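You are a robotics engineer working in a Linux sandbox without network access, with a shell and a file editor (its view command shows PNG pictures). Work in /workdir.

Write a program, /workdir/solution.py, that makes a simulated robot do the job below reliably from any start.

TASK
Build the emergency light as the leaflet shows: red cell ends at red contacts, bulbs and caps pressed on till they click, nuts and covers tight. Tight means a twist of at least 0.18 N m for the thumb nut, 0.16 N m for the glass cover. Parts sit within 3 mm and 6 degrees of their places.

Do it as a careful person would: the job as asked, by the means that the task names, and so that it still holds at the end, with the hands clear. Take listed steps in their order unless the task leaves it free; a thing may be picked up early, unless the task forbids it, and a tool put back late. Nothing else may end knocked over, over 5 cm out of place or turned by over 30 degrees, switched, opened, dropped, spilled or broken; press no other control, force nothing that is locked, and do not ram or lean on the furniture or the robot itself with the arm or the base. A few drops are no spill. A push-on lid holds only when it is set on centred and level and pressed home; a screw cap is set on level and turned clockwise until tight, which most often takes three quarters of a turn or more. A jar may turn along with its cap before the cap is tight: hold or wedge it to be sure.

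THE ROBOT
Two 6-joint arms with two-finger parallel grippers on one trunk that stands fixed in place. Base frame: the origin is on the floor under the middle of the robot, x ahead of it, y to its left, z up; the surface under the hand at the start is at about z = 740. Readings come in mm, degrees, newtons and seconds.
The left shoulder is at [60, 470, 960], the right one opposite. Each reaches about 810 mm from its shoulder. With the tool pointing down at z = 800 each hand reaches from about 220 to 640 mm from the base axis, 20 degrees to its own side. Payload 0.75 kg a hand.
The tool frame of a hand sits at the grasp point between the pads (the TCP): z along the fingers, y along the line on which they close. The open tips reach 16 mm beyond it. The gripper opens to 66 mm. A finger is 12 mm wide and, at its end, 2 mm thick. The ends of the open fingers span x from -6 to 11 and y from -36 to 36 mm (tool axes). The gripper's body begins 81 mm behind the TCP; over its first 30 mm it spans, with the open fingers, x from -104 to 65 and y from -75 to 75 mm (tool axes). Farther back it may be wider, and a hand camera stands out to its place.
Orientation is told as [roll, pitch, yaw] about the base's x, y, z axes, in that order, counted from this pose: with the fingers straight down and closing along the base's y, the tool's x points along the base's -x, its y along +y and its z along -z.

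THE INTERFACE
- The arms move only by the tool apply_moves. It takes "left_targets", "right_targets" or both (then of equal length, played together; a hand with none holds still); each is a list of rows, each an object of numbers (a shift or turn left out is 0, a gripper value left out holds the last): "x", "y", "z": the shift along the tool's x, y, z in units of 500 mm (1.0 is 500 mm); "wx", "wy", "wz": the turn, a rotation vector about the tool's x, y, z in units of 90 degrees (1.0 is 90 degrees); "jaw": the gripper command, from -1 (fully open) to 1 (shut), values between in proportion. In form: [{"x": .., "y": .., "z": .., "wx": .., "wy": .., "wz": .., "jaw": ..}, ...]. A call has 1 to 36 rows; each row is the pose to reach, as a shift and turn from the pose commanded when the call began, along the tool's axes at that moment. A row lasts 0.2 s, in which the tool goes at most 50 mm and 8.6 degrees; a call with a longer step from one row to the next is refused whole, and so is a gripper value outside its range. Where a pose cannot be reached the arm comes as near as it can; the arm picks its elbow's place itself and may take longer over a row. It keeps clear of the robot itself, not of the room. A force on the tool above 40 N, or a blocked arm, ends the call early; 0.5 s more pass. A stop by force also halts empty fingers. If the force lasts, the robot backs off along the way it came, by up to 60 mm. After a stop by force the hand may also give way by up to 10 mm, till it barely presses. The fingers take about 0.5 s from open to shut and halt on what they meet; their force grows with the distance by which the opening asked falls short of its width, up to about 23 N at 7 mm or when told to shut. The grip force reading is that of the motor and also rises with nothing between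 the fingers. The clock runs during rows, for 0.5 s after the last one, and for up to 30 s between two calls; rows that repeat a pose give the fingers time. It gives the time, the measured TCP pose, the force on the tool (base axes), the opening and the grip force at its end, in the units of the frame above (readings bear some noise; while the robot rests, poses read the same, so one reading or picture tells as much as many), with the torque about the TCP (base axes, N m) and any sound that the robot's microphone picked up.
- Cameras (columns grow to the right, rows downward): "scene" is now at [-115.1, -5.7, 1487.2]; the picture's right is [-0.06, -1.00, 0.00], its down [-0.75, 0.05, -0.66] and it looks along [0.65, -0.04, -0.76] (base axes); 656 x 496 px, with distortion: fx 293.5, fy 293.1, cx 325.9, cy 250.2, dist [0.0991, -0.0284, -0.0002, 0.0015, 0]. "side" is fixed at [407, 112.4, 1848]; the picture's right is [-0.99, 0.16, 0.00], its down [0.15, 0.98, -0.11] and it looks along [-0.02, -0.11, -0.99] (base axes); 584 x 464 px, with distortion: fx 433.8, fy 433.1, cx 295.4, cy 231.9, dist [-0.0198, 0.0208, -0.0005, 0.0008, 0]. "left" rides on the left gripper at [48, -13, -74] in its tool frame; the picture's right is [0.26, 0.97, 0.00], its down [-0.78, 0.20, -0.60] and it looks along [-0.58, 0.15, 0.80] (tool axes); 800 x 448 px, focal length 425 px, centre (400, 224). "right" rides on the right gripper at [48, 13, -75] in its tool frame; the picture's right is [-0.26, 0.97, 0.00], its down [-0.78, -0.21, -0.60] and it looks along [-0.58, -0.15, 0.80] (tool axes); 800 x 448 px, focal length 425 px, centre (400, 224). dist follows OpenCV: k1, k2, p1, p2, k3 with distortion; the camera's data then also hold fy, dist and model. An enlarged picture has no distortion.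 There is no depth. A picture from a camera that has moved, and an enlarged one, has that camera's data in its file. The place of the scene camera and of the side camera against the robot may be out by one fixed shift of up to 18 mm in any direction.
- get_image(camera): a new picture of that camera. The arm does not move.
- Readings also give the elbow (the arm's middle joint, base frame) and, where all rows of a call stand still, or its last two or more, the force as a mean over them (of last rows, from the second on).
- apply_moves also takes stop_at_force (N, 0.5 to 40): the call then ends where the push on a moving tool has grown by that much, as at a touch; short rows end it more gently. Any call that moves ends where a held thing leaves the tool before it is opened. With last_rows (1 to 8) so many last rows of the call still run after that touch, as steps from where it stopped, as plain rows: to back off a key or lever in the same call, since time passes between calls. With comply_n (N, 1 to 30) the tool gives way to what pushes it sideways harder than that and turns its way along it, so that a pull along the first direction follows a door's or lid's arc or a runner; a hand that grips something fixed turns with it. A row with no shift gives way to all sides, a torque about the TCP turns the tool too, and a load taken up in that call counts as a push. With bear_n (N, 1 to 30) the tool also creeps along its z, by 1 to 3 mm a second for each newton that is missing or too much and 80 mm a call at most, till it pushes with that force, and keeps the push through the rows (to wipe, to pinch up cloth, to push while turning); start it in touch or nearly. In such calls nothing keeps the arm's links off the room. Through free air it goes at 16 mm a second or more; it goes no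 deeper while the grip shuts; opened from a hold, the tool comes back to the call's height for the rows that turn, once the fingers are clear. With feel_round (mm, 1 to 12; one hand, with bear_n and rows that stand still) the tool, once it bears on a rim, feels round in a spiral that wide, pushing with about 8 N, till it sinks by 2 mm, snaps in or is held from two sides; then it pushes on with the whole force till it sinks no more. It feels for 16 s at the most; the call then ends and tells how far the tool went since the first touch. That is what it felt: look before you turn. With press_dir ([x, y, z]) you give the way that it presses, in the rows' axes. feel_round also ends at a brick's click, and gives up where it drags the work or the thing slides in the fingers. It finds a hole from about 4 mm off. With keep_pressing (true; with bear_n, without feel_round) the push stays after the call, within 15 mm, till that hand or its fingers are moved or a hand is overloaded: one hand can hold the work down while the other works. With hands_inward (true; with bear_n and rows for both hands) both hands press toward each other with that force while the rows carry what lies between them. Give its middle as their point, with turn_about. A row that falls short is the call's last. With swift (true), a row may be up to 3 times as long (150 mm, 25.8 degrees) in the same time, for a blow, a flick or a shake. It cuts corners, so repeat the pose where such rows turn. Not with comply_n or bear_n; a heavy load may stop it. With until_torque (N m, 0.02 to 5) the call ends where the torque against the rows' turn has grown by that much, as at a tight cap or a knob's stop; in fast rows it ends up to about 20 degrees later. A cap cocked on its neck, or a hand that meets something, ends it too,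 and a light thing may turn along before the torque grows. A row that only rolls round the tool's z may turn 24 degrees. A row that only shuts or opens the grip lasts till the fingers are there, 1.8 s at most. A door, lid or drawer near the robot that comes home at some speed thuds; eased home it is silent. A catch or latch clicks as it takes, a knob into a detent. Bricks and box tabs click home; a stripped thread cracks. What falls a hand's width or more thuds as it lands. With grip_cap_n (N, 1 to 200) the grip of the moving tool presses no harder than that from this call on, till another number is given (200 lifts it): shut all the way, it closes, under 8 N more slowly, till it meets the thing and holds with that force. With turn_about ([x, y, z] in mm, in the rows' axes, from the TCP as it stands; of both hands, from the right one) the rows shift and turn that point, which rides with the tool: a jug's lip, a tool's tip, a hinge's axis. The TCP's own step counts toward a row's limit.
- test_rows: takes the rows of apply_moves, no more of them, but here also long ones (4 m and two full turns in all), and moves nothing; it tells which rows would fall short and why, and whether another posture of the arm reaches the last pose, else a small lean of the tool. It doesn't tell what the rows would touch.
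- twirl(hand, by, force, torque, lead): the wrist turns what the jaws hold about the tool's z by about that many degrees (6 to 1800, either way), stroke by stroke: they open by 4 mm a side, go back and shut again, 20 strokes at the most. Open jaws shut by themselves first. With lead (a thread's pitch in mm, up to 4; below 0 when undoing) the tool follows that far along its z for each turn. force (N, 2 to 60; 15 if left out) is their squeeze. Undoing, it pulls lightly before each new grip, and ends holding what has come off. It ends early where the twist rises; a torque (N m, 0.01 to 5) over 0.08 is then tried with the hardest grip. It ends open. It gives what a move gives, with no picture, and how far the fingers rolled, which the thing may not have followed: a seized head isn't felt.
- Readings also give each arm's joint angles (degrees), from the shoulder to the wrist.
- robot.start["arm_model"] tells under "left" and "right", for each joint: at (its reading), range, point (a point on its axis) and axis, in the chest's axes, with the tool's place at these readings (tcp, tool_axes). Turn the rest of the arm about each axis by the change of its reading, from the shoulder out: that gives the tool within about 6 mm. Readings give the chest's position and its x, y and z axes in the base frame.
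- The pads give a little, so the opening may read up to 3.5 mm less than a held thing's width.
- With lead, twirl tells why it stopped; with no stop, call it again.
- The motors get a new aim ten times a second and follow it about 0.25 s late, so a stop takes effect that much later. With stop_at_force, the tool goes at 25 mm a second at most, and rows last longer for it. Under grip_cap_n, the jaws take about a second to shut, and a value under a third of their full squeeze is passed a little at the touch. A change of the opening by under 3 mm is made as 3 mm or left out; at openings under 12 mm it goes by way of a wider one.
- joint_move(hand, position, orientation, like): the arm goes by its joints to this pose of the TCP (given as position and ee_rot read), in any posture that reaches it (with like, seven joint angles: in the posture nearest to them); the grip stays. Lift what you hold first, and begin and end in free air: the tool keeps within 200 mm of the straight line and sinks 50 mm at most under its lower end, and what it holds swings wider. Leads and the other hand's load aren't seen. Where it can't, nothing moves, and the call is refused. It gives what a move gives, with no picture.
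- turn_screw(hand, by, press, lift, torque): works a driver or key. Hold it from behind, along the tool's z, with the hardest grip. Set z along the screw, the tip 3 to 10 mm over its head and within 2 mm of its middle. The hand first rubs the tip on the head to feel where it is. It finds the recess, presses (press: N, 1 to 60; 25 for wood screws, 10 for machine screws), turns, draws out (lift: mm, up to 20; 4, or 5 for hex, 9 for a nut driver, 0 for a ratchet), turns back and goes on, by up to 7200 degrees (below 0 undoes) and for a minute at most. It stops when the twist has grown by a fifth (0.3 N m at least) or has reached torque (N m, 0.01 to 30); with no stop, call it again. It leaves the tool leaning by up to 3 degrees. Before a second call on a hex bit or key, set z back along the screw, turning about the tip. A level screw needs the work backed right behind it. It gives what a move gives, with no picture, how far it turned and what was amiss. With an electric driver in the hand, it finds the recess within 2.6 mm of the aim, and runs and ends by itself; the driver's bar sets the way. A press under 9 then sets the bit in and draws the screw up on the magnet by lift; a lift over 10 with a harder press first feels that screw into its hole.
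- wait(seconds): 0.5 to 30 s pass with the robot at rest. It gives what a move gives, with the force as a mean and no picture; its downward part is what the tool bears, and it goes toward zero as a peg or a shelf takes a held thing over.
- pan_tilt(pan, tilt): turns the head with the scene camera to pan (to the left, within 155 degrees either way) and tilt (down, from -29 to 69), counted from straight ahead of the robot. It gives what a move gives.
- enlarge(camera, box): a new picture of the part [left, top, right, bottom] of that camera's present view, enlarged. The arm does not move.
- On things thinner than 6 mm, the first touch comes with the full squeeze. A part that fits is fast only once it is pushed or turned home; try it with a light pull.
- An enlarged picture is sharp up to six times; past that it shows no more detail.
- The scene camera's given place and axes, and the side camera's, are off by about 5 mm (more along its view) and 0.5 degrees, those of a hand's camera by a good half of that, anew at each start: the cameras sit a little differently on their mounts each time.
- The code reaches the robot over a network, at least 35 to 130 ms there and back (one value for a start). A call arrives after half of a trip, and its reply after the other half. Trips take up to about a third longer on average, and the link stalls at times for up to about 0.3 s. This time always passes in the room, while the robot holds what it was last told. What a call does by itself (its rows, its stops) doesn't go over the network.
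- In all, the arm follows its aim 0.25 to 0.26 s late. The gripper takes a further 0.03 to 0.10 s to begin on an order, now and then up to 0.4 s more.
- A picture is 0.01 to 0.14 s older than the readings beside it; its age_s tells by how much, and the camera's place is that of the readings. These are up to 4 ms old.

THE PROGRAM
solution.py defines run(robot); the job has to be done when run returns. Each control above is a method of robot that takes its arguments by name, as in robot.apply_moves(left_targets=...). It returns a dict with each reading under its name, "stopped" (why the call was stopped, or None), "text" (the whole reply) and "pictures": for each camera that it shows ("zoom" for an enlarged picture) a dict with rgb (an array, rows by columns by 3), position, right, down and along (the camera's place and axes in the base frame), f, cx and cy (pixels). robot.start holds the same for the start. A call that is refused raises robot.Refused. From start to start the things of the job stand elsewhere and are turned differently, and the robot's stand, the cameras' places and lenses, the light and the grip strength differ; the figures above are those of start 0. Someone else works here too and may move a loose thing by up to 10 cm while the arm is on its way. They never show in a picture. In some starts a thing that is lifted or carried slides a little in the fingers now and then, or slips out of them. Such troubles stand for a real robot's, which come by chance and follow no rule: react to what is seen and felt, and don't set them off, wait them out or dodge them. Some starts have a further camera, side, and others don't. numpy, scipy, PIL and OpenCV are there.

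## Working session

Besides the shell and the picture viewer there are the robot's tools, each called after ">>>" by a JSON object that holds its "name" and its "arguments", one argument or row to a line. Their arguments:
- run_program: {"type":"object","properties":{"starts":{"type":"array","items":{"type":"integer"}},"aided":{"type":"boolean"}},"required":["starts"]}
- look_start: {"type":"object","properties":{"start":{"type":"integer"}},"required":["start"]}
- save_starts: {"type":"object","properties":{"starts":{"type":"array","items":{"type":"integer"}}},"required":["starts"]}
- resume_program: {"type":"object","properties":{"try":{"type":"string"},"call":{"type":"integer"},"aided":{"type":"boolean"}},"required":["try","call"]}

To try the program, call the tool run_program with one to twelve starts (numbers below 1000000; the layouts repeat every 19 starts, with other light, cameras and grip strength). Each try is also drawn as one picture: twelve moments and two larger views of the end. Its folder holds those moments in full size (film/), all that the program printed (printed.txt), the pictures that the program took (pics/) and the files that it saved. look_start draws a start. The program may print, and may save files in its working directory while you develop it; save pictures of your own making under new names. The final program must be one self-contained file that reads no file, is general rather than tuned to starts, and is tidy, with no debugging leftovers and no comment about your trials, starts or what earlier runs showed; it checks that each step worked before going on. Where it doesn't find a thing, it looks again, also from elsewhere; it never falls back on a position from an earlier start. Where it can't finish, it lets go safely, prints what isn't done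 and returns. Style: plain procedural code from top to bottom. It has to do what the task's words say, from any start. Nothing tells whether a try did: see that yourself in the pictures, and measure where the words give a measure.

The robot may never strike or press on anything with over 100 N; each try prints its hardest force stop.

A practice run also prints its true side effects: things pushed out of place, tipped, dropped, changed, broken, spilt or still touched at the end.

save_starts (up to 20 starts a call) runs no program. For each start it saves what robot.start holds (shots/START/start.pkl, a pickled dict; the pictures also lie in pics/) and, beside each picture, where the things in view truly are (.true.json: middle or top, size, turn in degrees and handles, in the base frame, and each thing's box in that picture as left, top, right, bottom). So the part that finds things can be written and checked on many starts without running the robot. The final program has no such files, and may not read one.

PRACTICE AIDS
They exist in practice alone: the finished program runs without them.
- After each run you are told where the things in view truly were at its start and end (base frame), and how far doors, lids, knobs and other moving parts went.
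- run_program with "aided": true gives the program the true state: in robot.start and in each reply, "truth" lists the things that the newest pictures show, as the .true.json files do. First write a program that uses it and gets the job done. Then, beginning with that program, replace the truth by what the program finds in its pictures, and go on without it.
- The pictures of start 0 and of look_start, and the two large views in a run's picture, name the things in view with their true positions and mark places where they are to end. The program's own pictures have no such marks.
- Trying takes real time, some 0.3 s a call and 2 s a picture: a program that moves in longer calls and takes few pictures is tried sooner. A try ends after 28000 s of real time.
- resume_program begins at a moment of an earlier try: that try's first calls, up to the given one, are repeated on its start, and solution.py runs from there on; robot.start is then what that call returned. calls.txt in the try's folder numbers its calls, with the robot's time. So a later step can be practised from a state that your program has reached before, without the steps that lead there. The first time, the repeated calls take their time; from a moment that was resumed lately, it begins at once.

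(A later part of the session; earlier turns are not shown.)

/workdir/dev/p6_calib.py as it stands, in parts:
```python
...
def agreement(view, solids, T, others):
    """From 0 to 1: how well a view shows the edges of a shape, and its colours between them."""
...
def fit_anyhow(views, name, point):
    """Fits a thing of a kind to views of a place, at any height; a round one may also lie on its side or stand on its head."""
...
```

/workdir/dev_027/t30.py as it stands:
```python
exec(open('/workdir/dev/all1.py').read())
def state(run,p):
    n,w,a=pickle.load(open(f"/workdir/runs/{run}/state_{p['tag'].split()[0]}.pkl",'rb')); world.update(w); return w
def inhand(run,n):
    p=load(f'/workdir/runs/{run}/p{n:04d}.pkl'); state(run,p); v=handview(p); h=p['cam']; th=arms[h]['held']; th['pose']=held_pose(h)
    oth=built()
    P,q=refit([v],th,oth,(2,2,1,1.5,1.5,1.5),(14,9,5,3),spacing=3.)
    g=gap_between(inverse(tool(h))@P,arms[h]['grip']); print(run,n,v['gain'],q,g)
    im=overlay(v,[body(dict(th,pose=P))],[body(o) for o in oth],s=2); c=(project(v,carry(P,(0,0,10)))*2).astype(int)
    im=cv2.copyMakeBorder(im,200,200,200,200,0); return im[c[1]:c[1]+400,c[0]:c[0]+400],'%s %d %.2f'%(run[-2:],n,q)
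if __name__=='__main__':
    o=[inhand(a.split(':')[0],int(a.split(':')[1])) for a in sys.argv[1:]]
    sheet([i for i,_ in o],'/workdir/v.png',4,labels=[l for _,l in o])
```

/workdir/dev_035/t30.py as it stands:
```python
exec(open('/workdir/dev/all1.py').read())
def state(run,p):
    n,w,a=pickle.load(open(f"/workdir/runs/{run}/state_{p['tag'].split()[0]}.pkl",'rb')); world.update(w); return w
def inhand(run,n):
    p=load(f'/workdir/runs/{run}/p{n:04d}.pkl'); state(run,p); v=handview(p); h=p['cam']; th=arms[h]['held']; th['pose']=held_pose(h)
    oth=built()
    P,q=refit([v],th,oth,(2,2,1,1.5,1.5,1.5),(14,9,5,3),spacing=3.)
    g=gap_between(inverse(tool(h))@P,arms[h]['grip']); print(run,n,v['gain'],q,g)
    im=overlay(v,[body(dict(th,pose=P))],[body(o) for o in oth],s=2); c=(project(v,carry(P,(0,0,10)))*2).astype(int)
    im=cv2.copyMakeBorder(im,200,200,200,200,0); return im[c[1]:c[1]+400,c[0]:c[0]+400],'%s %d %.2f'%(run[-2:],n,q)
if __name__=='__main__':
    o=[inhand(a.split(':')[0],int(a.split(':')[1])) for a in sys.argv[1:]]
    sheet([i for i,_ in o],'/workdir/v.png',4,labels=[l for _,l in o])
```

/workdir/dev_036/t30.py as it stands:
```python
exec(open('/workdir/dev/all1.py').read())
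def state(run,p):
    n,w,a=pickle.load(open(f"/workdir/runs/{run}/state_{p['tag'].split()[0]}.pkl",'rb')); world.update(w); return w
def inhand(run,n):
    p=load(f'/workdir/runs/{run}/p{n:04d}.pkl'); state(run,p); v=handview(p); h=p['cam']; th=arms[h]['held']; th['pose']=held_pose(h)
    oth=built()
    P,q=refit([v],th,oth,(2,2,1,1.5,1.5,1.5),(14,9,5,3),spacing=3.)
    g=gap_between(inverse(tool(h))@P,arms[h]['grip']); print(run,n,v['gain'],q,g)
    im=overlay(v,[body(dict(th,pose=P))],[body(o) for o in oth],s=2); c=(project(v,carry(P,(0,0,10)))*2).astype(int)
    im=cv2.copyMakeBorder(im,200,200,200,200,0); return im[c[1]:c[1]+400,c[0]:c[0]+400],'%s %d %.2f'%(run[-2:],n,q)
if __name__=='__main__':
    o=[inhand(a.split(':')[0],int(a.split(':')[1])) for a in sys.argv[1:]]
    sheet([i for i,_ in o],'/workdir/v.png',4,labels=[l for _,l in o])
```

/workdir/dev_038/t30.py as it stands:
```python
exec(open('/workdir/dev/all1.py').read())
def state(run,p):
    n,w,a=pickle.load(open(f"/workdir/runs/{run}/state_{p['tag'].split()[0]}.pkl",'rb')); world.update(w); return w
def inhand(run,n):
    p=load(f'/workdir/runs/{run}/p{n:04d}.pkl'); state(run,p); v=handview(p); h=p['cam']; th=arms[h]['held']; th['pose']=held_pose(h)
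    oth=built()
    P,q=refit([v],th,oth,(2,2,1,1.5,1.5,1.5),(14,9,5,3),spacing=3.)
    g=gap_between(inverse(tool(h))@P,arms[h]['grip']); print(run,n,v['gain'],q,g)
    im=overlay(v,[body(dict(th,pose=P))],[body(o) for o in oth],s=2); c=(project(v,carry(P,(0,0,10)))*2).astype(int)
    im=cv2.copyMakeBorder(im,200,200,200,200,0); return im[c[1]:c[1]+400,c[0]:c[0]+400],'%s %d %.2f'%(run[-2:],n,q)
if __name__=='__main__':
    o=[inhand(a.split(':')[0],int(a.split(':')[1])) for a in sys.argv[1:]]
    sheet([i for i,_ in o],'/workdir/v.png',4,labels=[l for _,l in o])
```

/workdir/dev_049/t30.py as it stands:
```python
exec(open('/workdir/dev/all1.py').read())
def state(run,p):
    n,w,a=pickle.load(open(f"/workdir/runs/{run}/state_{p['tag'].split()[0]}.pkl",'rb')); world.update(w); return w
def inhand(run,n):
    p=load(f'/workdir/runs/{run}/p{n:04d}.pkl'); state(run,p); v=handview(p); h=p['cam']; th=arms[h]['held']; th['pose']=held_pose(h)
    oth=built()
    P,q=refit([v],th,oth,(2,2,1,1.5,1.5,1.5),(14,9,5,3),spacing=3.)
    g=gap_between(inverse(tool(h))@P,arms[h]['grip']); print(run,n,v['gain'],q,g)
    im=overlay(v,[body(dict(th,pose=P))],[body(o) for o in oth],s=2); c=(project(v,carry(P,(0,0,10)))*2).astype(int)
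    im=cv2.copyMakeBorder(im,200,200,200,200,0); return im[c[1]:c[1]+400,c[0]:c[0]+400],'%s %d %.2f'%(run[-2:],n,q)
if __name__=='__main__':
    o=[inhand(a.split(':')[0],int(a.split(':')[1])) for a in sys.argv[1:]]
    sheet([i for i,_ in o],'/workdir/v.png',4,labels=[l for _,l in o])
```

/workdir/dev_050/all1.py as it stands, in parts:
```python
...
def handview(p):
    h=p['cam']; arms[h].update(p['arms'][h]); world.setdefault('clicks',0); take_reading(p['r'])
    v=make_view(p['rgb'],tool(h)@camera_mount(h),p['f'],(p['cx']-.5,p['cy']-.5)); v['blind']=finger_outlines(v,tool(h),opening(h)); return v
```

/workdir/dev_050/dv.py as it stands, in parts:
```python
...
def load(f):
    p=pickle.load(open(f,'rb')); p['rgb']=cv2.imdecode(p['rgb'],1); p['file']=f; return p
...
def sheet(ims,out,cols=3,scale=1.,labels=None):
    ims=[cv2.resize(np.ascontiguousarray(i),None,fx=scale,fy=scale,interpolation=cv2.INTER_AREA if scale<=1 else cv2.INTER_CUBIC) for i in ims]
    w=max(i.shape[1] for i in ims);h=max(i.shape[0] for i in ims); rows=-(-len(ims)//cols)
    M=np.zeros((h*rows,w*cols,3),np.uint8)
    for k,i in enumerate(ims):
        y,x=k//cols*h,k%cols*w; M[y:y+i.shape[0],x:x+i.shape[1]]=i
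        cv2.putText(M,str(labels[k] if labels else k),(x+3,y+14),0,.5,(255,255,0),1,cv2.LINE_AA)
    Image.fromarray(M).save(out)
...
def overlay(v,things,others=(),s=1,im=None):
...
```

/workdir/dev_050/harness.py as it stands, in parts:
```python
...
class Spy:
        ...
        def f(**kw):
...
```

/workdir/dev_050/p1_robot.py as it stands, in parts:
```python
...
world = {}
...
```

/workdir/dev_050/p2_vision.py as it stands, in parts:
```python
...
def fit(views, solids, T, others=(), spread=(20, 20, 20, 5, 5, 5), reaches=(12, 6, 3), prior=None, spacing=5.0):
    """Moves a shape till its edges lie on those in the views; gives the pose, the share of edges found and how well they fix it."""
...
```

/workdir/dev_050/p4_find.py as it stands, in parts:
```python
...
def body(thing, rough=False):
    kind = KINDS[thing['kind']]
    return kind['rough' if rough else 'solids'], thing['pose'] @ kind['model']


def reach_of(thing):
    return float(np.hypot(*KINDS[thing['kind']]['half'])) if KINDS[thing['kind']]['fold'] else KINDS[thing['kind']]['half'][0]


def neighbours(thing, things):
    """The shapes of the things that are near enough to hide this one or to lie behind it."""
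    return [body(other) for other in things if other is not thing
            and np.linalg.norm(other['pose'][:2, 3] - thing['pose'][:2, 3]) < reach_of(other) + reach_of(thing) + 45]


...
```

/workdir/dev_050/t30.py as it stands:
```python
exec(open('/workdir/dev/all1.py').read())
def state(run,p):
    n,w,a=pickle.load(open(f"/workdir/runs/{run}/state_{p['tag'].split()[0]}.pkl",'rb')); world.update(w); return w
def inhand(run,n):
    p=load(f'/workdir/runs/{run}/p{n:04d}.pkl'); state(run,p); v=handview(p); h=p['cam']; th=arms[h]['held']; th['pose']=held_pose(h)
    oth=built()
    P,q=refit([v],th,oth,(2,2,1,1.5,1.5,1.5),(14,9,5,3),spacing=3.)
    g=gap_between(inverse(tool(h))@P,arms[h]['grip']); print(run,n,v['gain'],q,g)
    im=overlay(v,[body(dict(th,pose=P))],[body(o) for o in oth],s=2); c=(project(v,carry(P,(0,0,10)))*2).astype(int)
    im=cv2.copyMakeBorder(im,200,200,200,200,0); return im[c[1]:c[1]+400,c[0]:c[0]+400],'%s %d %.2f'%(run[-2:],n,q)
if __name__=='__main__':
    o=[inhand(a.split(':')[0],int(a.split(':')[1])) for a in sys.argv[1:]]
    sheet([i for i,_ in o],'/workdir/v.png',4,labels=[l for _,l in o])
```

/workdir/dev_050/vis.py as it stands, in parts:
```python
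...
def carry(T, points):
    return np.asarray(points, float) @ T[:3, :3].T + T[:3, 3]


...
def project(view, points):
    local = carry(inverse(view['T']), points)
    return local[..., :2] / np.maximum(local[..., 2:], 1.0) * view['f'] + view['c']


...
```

```bash
cd /workdir; cat dev/p2_vision.py
```

```text
# ---------------------------------------------------------------- fitting shapes to pictures

# Materials, with their usual colours on a face that looks up and on one that looks sideways.
TABLE, ORANGE, FLOOR, BLACK, RED, GREEN, BLUE, STEEL, BRASS, WHITE, YELLOW, GLASS, MIRROR, SHADE, HIDDEN = range(15)
COLOURS = np.array([
    [(75, 130, 175), (60, 105, 145)], [(225, 165, 55), (150, 98, 30)], [(175, 175, 172), (120, 120, 118)],
    [(42, 42, 42), (24, 24, 26)], [(205, 48, 42), (150, 32, 28)], [(45, 155, 68), (40, 115, 65)],
    [(48, 72, 175), (22, 38, 105)], [(200, 200, 205), (120, 115, 110)], [(225, 185, 70), (105, 95, 30)],
    [(215, 215, 210), (150, 152, 152)], [(215, 195, 50), (150, 135, 35)], [(75, 88, 85), (60, 70, 68)],
    [(70, 115, 160), (70, 115, 160)], [(40, 50, 60), (40, 55, 72)], [(30, 30, 30), (30, 30, 30)]], np.float32)


def box(material, x, y, z0, z1, half_x, half_y):
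    return (0, x, y, z0, z1, half_x, half_y, material)


def tube(material, x, y, z0, z1, outer, inner=0.0):
    return (1, x, y, z0, z1, outer, inner, material)


def features(rgb):
    """Brightness and two hues, such that exposure shifts only the first."""
    c = np.log(np.asarray(rgb, np.float32) + 14)
    return np.stack([c.mean(-1) * 0.8, c[..., 0] - c[..., 1], c[..., 1] - c[..., 2]], -1)


def table_gain(rgb):
    """How bright a picture is, and how it is tinged, judged by the blue table top."""
    small = rgb[::4, ::4].reshape(-1, 3).astype(float) + 1
    red, green, blue = small.T
    table = small[(blue > 70) & (blue > 1.12 * green) & (green > 1.2 * red) & (blue < 1.75 * green) & (green < 2.6 * red)]
    if len(table) < 150:
        return np.ones(3)
    gain = np.median(table[table[:, 1] >= np.percentile(table[:, 1], 30)], 0) / COLOURS[TABLE, 0]
    return gain[1] * (gain / gain[1]) ** 0.5


def make_view(rgb, T, f, centre, gain=None):
    """A picture with its camera and the tints that the materials have in its light."""
    gain = table_gain(rgb) if gain is None else gain
    return dict(T=T, f=f, c=np.array(centre, float), rgb=rgb, tint=features(rgb), gain=gain,
                tints=features(np.minimum(COLOURS * gain, 252)), blind=[], margin=5, plain=0.0)


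def project(view, points):
    local = carry(inverse(view['T']), points)
    return local[..., :2] / np.maximum(local[..., 2:], 1.0) * view['f'] + view['c']


def rays(view, pixels):
    flat = (np.asarray(pixels, float) - view['c']) / view['f']
    return np.concatenate([flat, np.ones(flat.shape[:-1] + (1,))], -1) @ view['T'][:3, :3].T


def on_level(view, pixels, z):
    """The points at height z that the pixels show."""
    D, eye = rays(view, pixels), view['T'][:3, 3]
    return eye + D * (z - eye[2]) / np.minimum(D[..., 2:], -0.05)


def cast(view, things, pixels):
    """What the given pixels show of things = [(solids, pose)]: depth, material, side face or not, thing."""
    D0 = rays(view, pixels)
    depth = np.full(len(D0), np.inf)
    material, side, owner = np.full(len(D0), TABLE), np.zeros(len(D0), int), np.full(len(D0), -1)
    for number, (solids, T) in enumerate(things):
        eye, D = carry(inverse(T), view['T'][:3, 3]), D0 @ T[:3, :3] + 1e-12
        flat = D[:, 0] ** 2 + D[:, 1] ** 2
        for is_round, x, y, z0, z1, a, b, stuff in solids:
            ox, oy = eye[0] - x, eye[1] - y
            ta, tb = (z0 - eye[2]) / D[:, 2], (z1 - eye[2]) / D[:, 2]
            cap_in, cap_out = np.minimum(ta, tb), np.maximum(ta, tb)
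            if is_round:
                mid = -(ox * D[:, 0] + oy * D[:, 1]) / flat
                miss = ox * ox + oy * oy - mid * mid * flat
                half = np.sqrt(np.maximum(a * a - miss, 0) / flat)
                wall_in, wall_out = mid - half, mid + half
            else:
                cx, cy = -ox / D[:, 0], -oy / D[:, 1]
                hx, hy = a / np.abs(D[:, 0]), b / np.abs(D[:, 1])
                wall_in, wall_out = np.maximum(cx - hx, cy - hy), np.minimum(cx + hx, cy + hy)
            t, out = np.maximum(cap_in, wall_in), np.minimum(cap_out, wall_out)
            if is_round and b > 0:
                half = np.sqrt(np.maximum(b * b - miss, 0) / flat)
                t = np.where(np.abs(t - mid) < half, mid + half, t)
            hit = (t < out) & (t > 0) & (t < depth)
            depth[hit], material[hit], owner[hit] = t[hit], int(stuff), number
            side[hit] = t[hit] > cap_in[hit]
    for hull in view['blind']:
        edge = np.roll(hull, -1, 0) - hull
        offset = pixels[:, None, :] - hull
        inside = (edge[:, 0] * offset[..., 1] - edge[:, 1] * offset[..., 0] > -view['margin'] * np.linalg.norm(edge, axis=1)).all(1)
        material[inside] = HIDDEN
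    height, width = view['tint'].shape[:2]
    material[(pixels < 2).any(1) | (pixels[:, 0] > width - 3) | (pixels[:, 1] > height - 3)] = HIDDEN
    return depth, material, side, owner


def outline(solids, eye, step):
    """Points on the edges and round silhouettes of the solids, with their tangents."""
    points, tangents, recipe = [], [], []
    def line(a, b, k):
        a, b = np.array(a, float), np.array(b, float)
        n = int(np.linalg.norm(b - a) / step + 0.6)
        if n:
            points.append(a + np.outer((np.arange(n) + 0.5) / n, b - a))
            tangents.append(np.tile((b - a) / np.linalg.norm(b - a), (n, 1)))
            recipe.append(np.full(n, k))
    for k, (is_round, x, y, z0, z1, a, b, _) in enumerate(solids):
        levels = (z0, z1) if z1 - z0 > 0.3 else (z1,)
        if is_round:
            for radius in (a, b) if b > 0 else (a,):
                n = max(10, int(6.3 * radius / step))
                c, s = np.cos(np.arange(n) * 2 * np.pi / n), np.sin(np.arange(n) * 2 * np.pi / n)
                for z in levels:
                    points.append(np.c_[x + radius * c, y + radius * s, np.full(n, z)])
                    tangents.append(np.c_[-s, c, np.zeros(n)])
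                    recipe.append(np.full(n, k))
            away = np.hypot(eye[0] - x, eye[1] - y)
            for sign in (-1, 1) if away > a else ():
                angle = np.arctan2(eye[1] - y, eye[0] - x) + sign * np.arccos(a / away)
                px, py = x + a * np.cos(angle), y + a * np.sin(angle)
                line((px, py, z0), (px, py, z1), k)
        else:
            corners = [(x - a, y - b), (x + a, y - b), (x + a, y + b), (x - a, y + b)]
            for first, second in zip(corners, corners[1:] + corners[:1]):
                line(first + (z0,), first + (z1,), k)
                for z in levels:
                    line(first + (z,), second + (z,), k)
    return np.concatenate(points), np.concatenate(tangents), np.concatenate(recipe)


def visible_edges(view, solids, T, others, spacing=6.0):
    """The edge points of a thing that the view shows, their normals in the picture and the colours on their two sides."""
    eye = carry(inverse(T), view['T'][:3, 3])
    points, tangents, recipe = outline(solids, eye, spacing * np.linalg.norm(eye) / view['f'])
    pixels = project(view, carry(T, points))
    keep = ((pixels > 0) & (pixels < view['tint'].shape[1::-1])).all(1)
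    points, tangents, pixels, recipe = points[keep], tangents[keep], pixels[keep], recipe[keep]
    along = project(view, carry(T, points + 0.1 * tangents)) - pixels
    normals = along[:, ::-1] * (1, -1) / (np.linalg.norm(along, axis=1)[:, None] + 1e-9)
    probes = np.concatenate([pixels + d * normals for d in (-0.15, 0.15, -2.0, 2.0)])
    depth, material, side, _ = (a.reshape(4, -1) for a in cast(view, [(solids, T)] + list(others), probes))
    own = carry(inverse(view['T']), carry(T, points))[:, 2]
    slack = 1.0 + 3.5 * solids[recipe, 0] * np.abs(tangents[:, 2])
    keep = (np.abs(depth[:2] - own).min(0) < slack) & (depth[:2].min(0) > own - slack) & (material != HIDDEN).all(0)
    keep &= (material[0] != material[1]) & (material[:2] == material[2:]).all(0)
    keep &= np.linalg.norm(along, axis=1) > 0.03 * view['f'] / own
    return points[keep], normals[keep], view['tints'][material[2], side[2]][keep], view['tints'][material[3], side[3]][keep], recipe[keep]


def sample(image, pixels):
    return cv2.remap(image, pixels.astype(np.float32), None, cv2.INTER_LINEAR, borderMode=cv2.BORDER_REPLICATE)


def edge_strength(before, after, tint_a, tint_b):
    """From 0 to 1: how much the colours on two sides of a place look like the edge between two tints.

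    Shadows and glints upset brightness, so a clear change of hue counts by itself too.
    """
    best = 0
    for weight in np.float32([(1, 1, 1), (0.12, 1, 1)]):
        wanted, step = (tint_b - tint_a) * weight, (after - before) * weight
        size = np.maximum(np.linalg.norm(wanted, axis=-1), 0.25)
        rise = np.maximum((step * wanted).sum(-1), 0) / size
        best = np.maximum(best, np.tanh(rise / size * 1.6) * (rise / (np.linalg.norm(step, axis=-1) + 0.03)) ** 2)
    stray = (((before - tint_a) * (0.5, 1, 1)) ** 2 + ((after - tint_b) * (0.5, 1, 1)) ** 2).sum(-1)
    return best * np.exp(-stray * 0.9)


def find_edges(view, pixels, normals, tint_a, tint_b, reach):
    """Looks across each expected edge for the real one; gives its offset in pixels and its strength."""
    offsets = np.arange(-reach - 3, reach + 3.1, 0.5)
    along = normals[:, None, ::-1] * (1, -1)
    line = pixels[:, None] + normals[:, None] * offsets[:, None]
    strip = sum(sample(view['rgb'], line + d * along).astype(np.float32) for d in (-1.2, 0, 1.2)) / 3
    tint = features(strip)
    strength = edge_strength(tint[:, :-8], tint[:, 8:], tint_a[:, None], tint_b[:, None])
    strength = np.maximum(strength, view['plain'] * np.tanh(((tint[:, 8:] - tint[:, :-8]) ** 2).sum(-1) / 0.1))
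    slope = np.linalg.norm(strip[:, 6:-2] - strip[:, 2:-6], axis=-1)
    offsets = offsets[4:-4]
    peak = (slope[:, 1:-1] >= slope[:, :-2]) & (slope[:, 1:-1] > slope[:, 2:])
    score = peak * strength[:, 1:-1] * np.exp(-0.5 * (offsets[1:-1] / (1.3 * reach)) ** 2)
    row, best = np.arange(len(pixels)), score.argmax(1) + 1
    low, top, high = slope[row, best - 1], slope[row, best], slope[row, best + 1]
    shift = np.clip(0.5 * (high - low) / np.maximum(2 * top - low - high, 1e-6), -0.5, 0.5)
    return offsets[best] + 0.5 * shift, strength[row, best] * peak[row, best - 1]


def shift_search(view, solids, T, others, reach, stride, most=200):
    """Slides the expected edges over the picture, up to reach pixels; gives the best match and the pose for it."""
    points, normals, tint_a, tint_b, _ = visible_edges(view, solids, T, others, 4.0)
    if len(points) < 8:
        return 0.0, T
    pick = np.linspace(0, len(points) - 1, min(len(points), most)).astype(int)
    pixels, gap = project(view, carry(T, points[pick])), normals[pick] * (0.8 + 0.6 * stride)
    line = np.arange(-reach, reach + 0.1, stride)
    shifts = np.stack(np.meshgrid(line, line), -1).reshape(-1, 1, 2)
    before, after = sample(view['tint'], pixels - gap + shifts), sample(view['tint'], pixels + gap + shifts)
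    score = edge_strength(before, after, tint_a[pick], tint_b[pick]).mean(1)
    middle = carry(T, points[pick].mean(0))
    moved = on_level(view, project(view, middle) + shifts[score.argmax(), 0], middle[2])
    return float(score.max()), shifted(T, moved - middle)


def fit(views, solids, T, others=(), spread=(20, 20, 20, 5, 5, 5), reaches=(12, 6, 3), prior=None, spacing=5.0):
    """Moves a shape till its edges lie on those in the views; gives the pose, the share of edges found and how well they fix it."""
    prior, spread = T if prior is None else prior, np.array(spread, float)
    for reach in reaches:
        found = []
        for view in views:
            points, normals, tint_a, tint_b, _ = visible_edges(view, solids, T, others, spacing)
            if len(points):
                pixels = project(view, carry(T, points))
                offset, strength = find_edges(view, pixels, normals, tint_a, tint_b, reach)
                found.append((view, points, normals, (pixels * normals).sum(1) + offset, strength))
        if sum(len(f[1]) for f in found) < 12:
            return prior, 0.0, np.zeros((6, 6))
        strength = np.concatenate([f[4] for f in found])

        def misfit(pose):
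            return np.concatenate([(project(v, carry(pose, p)) * n).sum(1) - at for v, p, n, at, _ in found])
        for scale in np.geomspace(reach * 0.6, max(0.7, reach * 0.15), 5):
            miss = misfit(T)
            J = np.stack([(misfit(nudged(T, 0.01 * e)) - miss) / 0.01 for e in np.eye(6)], 1)
            weight = strength / (1 + (miss / scale) ** 2) ** 2 / (3 * scale) ** 2
            firmness = J.T * weight @ J
            T = nudged(T, -np.linalg.solve(firmness + np.diag(spread ** -2), J.T * weight @ miss + gap_between(T, prior) / spread ** 2))
    return T, float(np.sum((np.abs(misfit(T)) < 1.5) & (strength > 0.15)) / (len(strength) + 4)), firmness
```

```bash
cd /workdir; export OMP_NUM_THREADS=1; cat > dev/t91.py <<'E'
exec(open("/workdir/dev/t30.py").read().rsplit("\nif __name__",1)[0])
def note(*a): print(*a)
run,a,b,name=sys.argv[1],int(sys.argv[2]),int(sys.argv[3]),sys.argv[4]; pt=np.array(eval(sys.argv[5]),float)
ps=[p for p in (load(f) for f in sorted(glob.glob(f'/workdir/runs/{run}/p*.pkl')) if a<=int(f[-8:-4])<=b) if p['cam']!='scene']
state(run,ps[0]); world['things']=ps[-1]['things']; vs=[dict(handview(p),plain=.6) for p in ps]
import time; t0=time.time()
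th=fit_anyhow(vs,name,pt); print(th['score'],th['pose'].round(2),time.time()-t0)
S,T=body(th); oth=neighbours(th,world['things']); ims=[]
print([round(agreement(v,S,T,oth),2) for v in vs],[round(fit([v],S,T,oth,(1.5,1.5,1.5,1,1,1),(4,3),spacing=3.)[1],2) for v in vs])
z=5 if reach_of(th)<20 else 2
for v in vs:
    im=overlay(v,[(S,T)],oth,s=z); c=(project(v,carry(T,(0,0,10)))*z).astype(int)
    im=cv2.copyMakeBorder(im,200,200,200,200,0); ims.append(im[c[1]:c[1]+400,c[0]:c[0]+400])
sheet(ims,'/workdir/v.png',4)
E
python dev/t91.py 055_start85 499 506 'thumb nut' 284,55,770
```

```text
rounds (np.float64(9.76942381760462), np.float64(0.2931585318223917)) (np.float64(9.737127779385748), np.float64(0.29211197539146405))
0.2931585318223917 [[  0.     1.    -0.01 290.06]
 [  0.    -0.01  -1.    70.5 ]
 [ -1.     0.    -0.   752.51]
 [  0.     0.     0.     1.  ]] 23.352155208587646
[np.float64(0.32), np.float64(0.28), np.float64(0.27), np.float64(0.31)] [0.88, 0.83, 0.94, 0.8]
```

View /workdir/v.png

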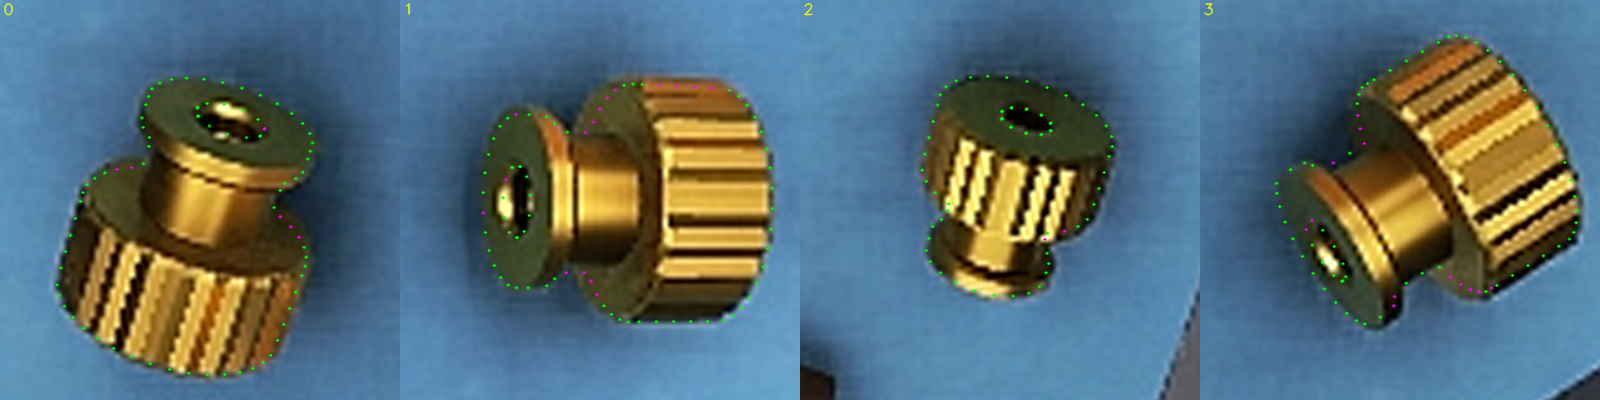

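```bash
cd /workdir; export OMP_NUM_THREADS=1; cp -r dev dev_055; sed -n 1,75p dev/p1_robot.py; sed -n 1,60p dev/p4_find.py; cat dev/ed.py dev/all1.py
```

```text
from itertools import islice, product

import cv2
import numpy as np
from scipy.optimize import least_squares
from scipy.spatial.transform import Rotation as Rot

# ---------------------------------------------------------------- poses and kinematics

HANDS = ('left', 'right')
SIDE = {'left': 1.0, 'right': -1.0}
SHOULDER = {hand: np.array([60.0, 470.0 * SIDE[hand], 960.0]) for hand in HANDS}
UPPER_ARM, FOREARM, PALM, ELBOW_BEND = 305.83, 300.05, 199.7, 11.22
TABLE_Z = 740.0
UP = np.array([0.0, 0.0, 1.0])
FINGERS_DOWN = np.diag([-1.0, 1.0, -1.0])

world = {}
arms = {hand: {} for hand in HANDS}


class Trouble(Exception):
    """A step has not worked."""


def turn(x=0.0, y=0.0, z=0.0):
    """The rotation matrix of a rotation vector in degrees."""
    return cv2.Rodrigues(np.radians([float(x), float(y), float(z)]))[0]


def turn_of(R):
    return Rot.from_matrix(R).as_rotvec(degrees=True)


def frame(R=np.eye(3), p=(0, 0, 0)):
    T = np.eye(4)
    T[:3, :3], T[:3, 3] = R, p
    return T


def level(x, y, z, yaw=0.0):
    return frame(turn(z=yaw), (x, y, z))


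def heading(T):
    return np.degrees(np.arctan2(T[1, 0] - T[0, 1], T[0, 0] + T[1, 1]))


def slant(T):
    return np.degrees(np.arccos(np.clip(T[2, 2], -1, 1)))


def inverse(T):
    return frame(T[:3, :3].T, -T[:3, :3].T @ T[:3, 3])


def carry(T, points):
    return np.asarray(points, float) @ T[:3, :3].T + T[:3, 3]


def nudged(T, change):
    """A pose shifted (mm) and turned (degrees) along and about the base's axes."""
    return frame(turn(*change[3:]) @ T[:3, :3], T[:3, 3] + change[:3])


def shifted(T, shift):
    return frame(T[:3, :3], T[:3, 3] + shift)


def gap_between(T, other):
    """The change that nudges the other pose into T."""
    return np.r_[T[:3, 3] - other[:3, 3], turn_of(T[:3, :3] @ other[:3, :3].T)]


def forward(hand, q):


# ---------------------------------------------------------------- finding things

PLATFORM_X, PLATFORM_Z, STAND_Z = 172.0, 833.0, 12.0


def plan_view(views, low, high):
    """The views of one camera as one picture that looks straight down, with a pixel for each millimetre of the table."""
    eye = views[0]['T'][:3, 3]
    T, f = frame(np.diag([1.0, -1.0, -1.0]), eye), eye[2] - TABLE_Z
    nearest = max(low[0], eye[0] + (PLATFORM_X + 3 - eye[0]) * f / max(eye[2] - PLATFORM_Z, 1) if eye[0] < PLATFORM_X else PLATFORM_X)
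    x, y = np.meshgrid(np.arange(int(min(nearest, high[0] - 40)), int(high[0])), np.arange(int(high[1]), int(low[1]), -1))
    ground = np.stack([x, y, np.full(x.shape, TABLE_Z)], -1)
    rgb, seen = np.zeros(x.shape + (3,), np.uint8), np.zeros(x.shape, bool)
    gain = np.median([view['gain'] for view in views], 0)
    for view in views:
        clear = np.ones(view['rgb'].shape[:2], np.uint8)
        for hull in view['blind']:
            cv2.fillConvexPoly(clear, hull.astype(np.int32), 0)
        pixels = project(view, ground).astype(np.float32)
        inside = cv2.remap(cv2.erode(clear, np.ones((9, 9)), borderValue=0), pixels, None, cv2.INTER_NEAREST) > 0
        rgb[inside & ~seen] = sample(cv2.blur(view['rgb'], (2, 2) if view['f'] > 1.8 * f else (1, 1)), pixels)[inside & ~seen]
        seen |= inside
    plan = make_view(rgb, T, f, (eye[0] - x[0, 0], y[0, 0] - eye[1]), gain=gain)
    return dict(plan, seen=seen, rough=True)


def likeness(plan, materials):
    """From 0 to 1 for each pixel: how much it looks like one of the materials."""
    best = 0
    for tint in plan['tints'][list(materials)].reshape(-1, 3):
        off = cv2.transform((plan['tint'] - tint) ** 2, np.float32([[1 / 0.4 ** 2, 1 / 0.22 ** 2, 1 / 0.22 ** 2]]))
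        best = np.maximum(best, 1 / (1 + off * off / 4))
    return best * plan['seen']


def bare_table(plan):
    """The pixels that show the table top, in light or in shade."""
    off = plan['tint'] - plan['tints'][TABLE, 0]
    return plan['seen'] & (off[..., 0] > -0.75) & (off[..., 0] < 0.35) & (np.abs(off[..., 1]) < 0.2) & (np.abs(off[..., 2]) < 0.15)


def table_top(plan):
    """The pixels within the table's edges, as far as they show."""
    bare = cv2.morphologyEx(bare_table(plan).astype(np.uint8), cv2.MORPH_OPEN, np.ones((21, 21)), borderValue=0)
    return cv2.fillConvexPoly(np.zeros_like(bare), cv2.convexHull(cv2.findNonZero(bare)), 1) > 0 if bare.any() else bare > 0


def body(thing, rough=False):
    kind = KINDS[thing['kind']]
    return kind['rough' if rough else 'solids'], thing['pose'] @ kind['model']


def reach_of(thing):
    return float(np.hypot(*KINDS[thing['kind']]['half'])) if KINDS[thing['kind']]['fold'] else KINDS[thing['kind']]['half'][0]


def neighbours(thing, things):
    """The shapes of the things that are near enough to hide this one or to lie behind it."""
def sub(f,a,b):
    f='/workdir/dev/'+[g for g in __import__('os').listdir('/workdir/dev') if g.startswith(f+'_') or g==f][0]
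    s=open(f).read(); assert s.count(a)==1,(f,a,s.count(a)); open(f,'w').write(s.replace(a,b))
def cut(f,a,b,new):
    f='/workdir/dev/'+[g for g in __import__('os').listdir('/workdir/dev') if g.startswith(f+'_') or g==f][0]
    s=open(f).read(); assert s.count(a)==1,(f,a,s.count(a)); i=s.index(a); j=s.index(b,i) if b else len(s); open(f,'w').write(s[:i]+new+s[j:])
import pickle,glob,json,os,time,sys
for _f in sorted(glob.glob('/workdir/dev/p[0-9]_*.py')): exec(compile(open(_f).read(),_f,'exec'))
exec(open("/workdir/dev/dv.py").read())
def note(*a): print(*a)
np.set_printoptions(precision=2,suppress=True,linewidth=200)
TR5={'left':np.r_[-0.22,0.07,-0.45,0.64,-0.25,-2.78,-3,-.2,-1.6,-2.4,1.9,1.2,0,0,0],'right':np.r_[0.67,0.27,0.14,-2.48,1.98,2.51,7.2,2.6,-1.8,-4.9,-1.6,-2.0,0,0,0]}
def truths(s):
    th={}
    for f in glob.glob(f'/workdir/shots/{s%19}/pics/*.true.json'):
        for t in json.load(open(f))['things']: th[(t['name'],)+tuple(t['centre'])]=t
    return list(th.values())
def oldview(p,trim):
    h=p['cam']; world['reading']=p['r']; arms[h].update(trim=trim[h],mount=inverse(read_pose(h))@camera_pose(p))
    return make_view(p['rgb'],tool(h)@camera_mount(h),p['f'],(p['cx']-.5,p['cy']-.5))
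_ov=oldview
def oldview(p,trim):
    v=_ov(p,trim); v['blind']=finger_outlines(v,tool(p['cam']),opening(p['cam'])); return v
def sceneviews(P): return [make_view(p['rgb'],camera_pose(p),p['f'],(p['cx']-.5,p['cy']-.5)) for p in P if p['cam']=='scene']
def handview(p):
    h=p['cam']; arms[h].update(p['arms'][h]); world.setdefault('clicks',0); take_reading(p['r'])
    v=make_view(p['rgb'],tool(h)@camera_mount(h),p['f'],(p['cx']-.5,p['cy']-.5)); v['blind']=finger_outlines(v,tool(h),opening(h)); return v
```

```bash
cd /workdir; sed -n 60,166p dev/p4_find.py; grep -n "def levelled" -A8 dev/p*.py; grep -n "def attitude" -A5 dev/p*.py;  grep -n "def varied_looks" -A22 dev/p6*.py
```

```text
    """The shapes of the things that are near enough to hide this one or to lie behind it."""
    return [body(other) for other in things if other is not thing
            and np.linalg.norm(other['pose'][:2, 3] - thing['pose'][:2, 3]) < reach_of(other) + reach_of(thing) + 45]


def refit(views, thing, things, spread, reaches, **options):
    """Fits a thing to the views; gives its pose and the share of its edges that were found."""
    T, quality, _ = fit(views, *body(thing, 'rough' in views[0]), neighbours(thing, things), spread, reaches, **options)
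    return T @ inverse(KINDS[thing['kind']]['model']), quality


def covered(plan, things):
    """The pixels that the things take up."""
    mask = np.zeros(plan['seen'].shape, np.uint8)
    for thing in things:
        (a, b), height = KINDS[thing['kind']]['half'], KINDS[thing['kind']]['height']
        hulls = [[(x, y, z) for x in (-a, a) for y in (-b, b) for z in (0, height)]]
        if a > 100:
            hulls = [[(x, y, z) for x in (-c, c) for y in (-d, d) for z in (0, height)] for c, d in ((115, 60), (142, 12))]
        elif not KINDS[thing['kind']]['fold']:
            hulls = [[(a * np.cos(t), a * np.sin(t), z) for t in np.arange(0, 6.3, 0.5) for z in (0, height)]]
        for hull in hulls:
            cv2.fillConvexPoly(mask, cv2.convexHull(project(plan, carry(thing['pose'], hull)).round().astype(np.int32)), 1)
    return mask > 0


def detect(plan, name, known, foot=None):
    """Candidates of one kind in a plan view, best first: patches of its colours whose edges fit its shape."""
    kind = KINDS[name]
    narrow, wide, large = min(kind['half']), max(kind['half']), max(kind['half']) > 100
    bare = bare_table(plan)
    own = likeness(plan, kind['keys']) * (table_top(plan) & ~bare) * (cv2.dilate(covered(plan, known).astype(np.uint8), np.ones((3, 3))) == 0)
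    spot = min(0.55 * narrow + 0.15 * wide, 35)
    density, surround = (cv2.GaussianBlur(own.astype(np.float32), (0, 0), width, borderType=cv2.BORDER_CONSTANT) for width in (spot, min(2.5 * spot, 80)))
    table = cv2.blur(bare.astype(np.float32), (int(2.6 * wide + 30),) * 2)
    promise = (density - 0.8 * surround) * np.minimum(table + 0.1, 0.6)
    peaks = (promise >= cv2.dilate(promise, np.ones((int(1.5 * narrow) | 1,) * 2))) & (density > 0.15) & (table > 0.12)
    rows, columns = np.nonzero(peaks)
    order = np.argsort(-promise[peaks])[:3 if large else kind['count'] + 5]
    foot = foot or TABLE_Z + {'front plate': STAND_Z, 'cell': 2}.get(name, 0)
    found = []
    for pixel in np.c_[columns, rows][order]:
        x, y, _ = on_level(plan, pixel, foot + (1.0 if name == 'reflector' else 0.6) * kind['height'])
        guesses = [dict(kind=name, pose=level(x, y, foot, yaw)) for yaw in np.arange(0, kind['fold'] or 1, 10 if large else 15)]
        others = neighbours(guesses[0], known)
        tries = [shift_search(plan, *body(guess, True), others, *((72, 6.0, 140) if large else (12 + 0.25 * wide, 2.0, 70))) for guess in guesses]
        fits = []
        for _, T in sorted(tries, key=lambda t: -t[0])[:4 if large else 3]:
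            thing = dict(kind=name, pose=T @ inverse(kind['model']))
            thing['pose'], thing['score'] = refit([plan], thing, known, (30, 30, 30, 0.3, 0.3, 8) if large else (9, 9, 0.5, 0.3, 0.3, 8),
                                                  (10, 7, 5, 3) if large else (4, 3), spacing=4.0 if large else 2.5)
            fits.append(thing)
        found.append(max(fits, key=lambda thing: thing['score']))
    return sorted(found, key=lambda thing: -thing['score'])


def overlap(thing, other):
    """Whether two things would stand in each other."""
    for a, b in ((thing, other), (other, thing)):
        inside = np.abs(carry(inverse(b['pose']), a['pose'][:3, 3])[:2]) - KINDS[b['kind']]['half']
        if inside.max() < 0.6 * min(KINDS[a['kind']]['half']) and not (min(KINDS[b['kind']]['half']) > 50 and inside[0] > -25):
            return True
    return False


def standing(thing):
    """A candidate's score, less a share for each time that a hand has looked for it there in vain."""
    return thing['score'] - 0.2 * sum(miss['kind'] == thing['kind'] and overlap(miss, thing) for miss in world['misses'])


def recognise(plan, names, known):
    """The things of these kinds that a plan view shows besides the known ones: the surest are taken first."""
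    found = []
    for group in [['front plate'], ['housing'], ['glass cover', 'cell', 'bulb', 'mains terminal', 'surge module'],
                  ['charger module', 'thumb nut', 'green cap', 'red cap', 'reflector']]:
        wanted = [name for name in group if name in names and sum(thing['kind'] == name for thing in known) < KINDS[name]['count']]
        candidates = [thing for name in wanted for thing in detect(plan, name, known + found)]
        for thing in sorted(candidates, key=standing, reverse=True):
            room = KINDS[thing['kind']]['count'] - sum(other['kind'] == thing['kind'] for other in known + found)
            if room > 0 and standing(thing) > 0.5 and not any(overlap(thing, other) for other in known + found):
                found.append(thing)
    return found


def scene_views():
    """Enlarged pictures of the scene camera that together cover the table."""
    camera = world['scene']
    corners = carry(inverse(camera_pose(camera)), [(x, y, TABLE_Z) for x in (175, 500, 830) for y in (-620, 0, 720)])
    lens = np.array([[camera['f'], 0, camera['cx']], [0, camera['f'], camera['cy']], [0, 0, 1]])
    pixels = cv2.projectPoints(corners, np.zeros(3), np.zeros(3), lens, np.array(camera.get('dist', np.zeros(5))))[0][:, 0]
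    size = np.array(camera['rgb'].shape[1::-1])
    low, high = np.maximum(pixels.min(0), 0), np.minimum(pixels.max(0), size)
    tiles = np.ceil((high - low) / (0.72 * camera['f'])).astype(int)
    views = []
    for tile in np.ndindex(*tiles):
        corner = low + (high - low) * tile / tiles
        area = np.r_[np.maximum(corner - 3, 0), np.minimum(corner + (high - low) / tiles + 3, size)]
        picture = ask('enlarge', camera='scene', box=area.tolist())['pictures']['zoom']
        views.append(make_view(picture['rgb'], shifted(camera_pose(picture), world['scene_shift']), picture['f'], (picture['cx'] - 0.5, picture['cy'] - 0.5)))
    return views


def hand_view(hand):
    picture = ask('get_image', camera=hand)['pictures'][hand]
    view = make_view(picture['rgb'], tool(hand) @ camera_mount(hand), picture['f'], (picture['cx'] - 0.5, picture['cy'] - 0.5))
    view['blind'] = finger_outlines(view, tool(hand), opening(hand))
    return view
dev/p6_calib.py:126:def levelled(T, z=None):
dev/p6_calib.py-127-    """The pose made level, unless it clearly isn't."""
dev/p6_calib.py-128-    return level(T[0, 3], T[1, 3], T[2, 3] if z is None else z, heading(T)) if slant(T) < 9 else T
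dev/p6_calib.py-129-
dev/p6_calib.py-130-
dev/p6_calib.py-131-def forget(thing):
dev/p6_calib.py-132-    world['things'] = [other for other in world['things'] if other is not thing]
dev/p6_calib.py-133-    world['misses'].append(thing)
dev/p6_calib.py-134-
dev/p6_calib.py:8:def attitude(yaw, tilt=0.0, lean=0.0):
dev/p6_calib.py-9-    """Fingers down, then leant about the tool's x, tilted about its y and turned about the vertical."""
dev/p6_calib.py-10-    return turn(z=yaw) @ turn(y=tilt) @ turn(x=lean) @ FINGERS_DOWN
dev/p6_calib.py-11-
dev/p6_calib.py-12-
dev/p6_calib.py-13-def look_pose(hand, point, R, distance):
19:def varied_looks(hand, points, count):
20-    """Poses that look at the points with the joints as different as can be."""
21-    poses = [look_pose(hand, point, attitude(yaw, tilt, lean), distance) for point in points for yaw in range(-180, 180, 30)
22-             for tilt in (-20, 0, 25) for lean in (-25, 0, 25) for distance in (215, 290)]
23-    poses = [T for T in poses if T[2, 3] > 865 and T[0, 3] > 260 and reachable(hand, T) and hand_clearance(T, 66) > 20]
24-    if not poses:
25-        return []
26-    angles = np.array([joints_for(hand, T) for T in poses]) / (20, 30, 40, 25, 25, 70)
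27-    chosen = [np.linalg.norm(angles - angles.mean(0), axis=1).argmin()]
28-    while len(chosen) < count:
29-        chosen.append(np.linalg.norm(angles[:, None] - angles[chosen], axis=2).min(1).argmax())
30-    return [poses[i] for i in chosen[:1] + sorted(chosen[1:], key=lambda i: angles[i, 5])]
31-
32-
33-def sight(view, thing, doubt):
34-    """Fits a large thing freely to one view in which it may be off by so many pixels; gives pose, share of edges and weights."""
35-    solids, T = body(thing)
36-    tries = [shift_search(view, solids, nudged(T, (0, 0, 0, 0, 0, yaw)), (), doubt, doubt / 18) for yaw in (-4, 0, 4)]
37-    T, quality, firmness = fit([view], solids, max(tries, key=lambda t: t[0])[1], (), (30, 30, 30, 6, 6, 6), (16, 12, 8, 5, 3, 3))
38-    spread = np.linalg.inv(firmness + 1e-4 * np.eye(6)) + np.diag([0.6] * 3 + [0.2] * 3) ** 2
39-    return T, quality, np.linalg.cholesky(np.linalg.inv(spread)).T
40-
41-
```

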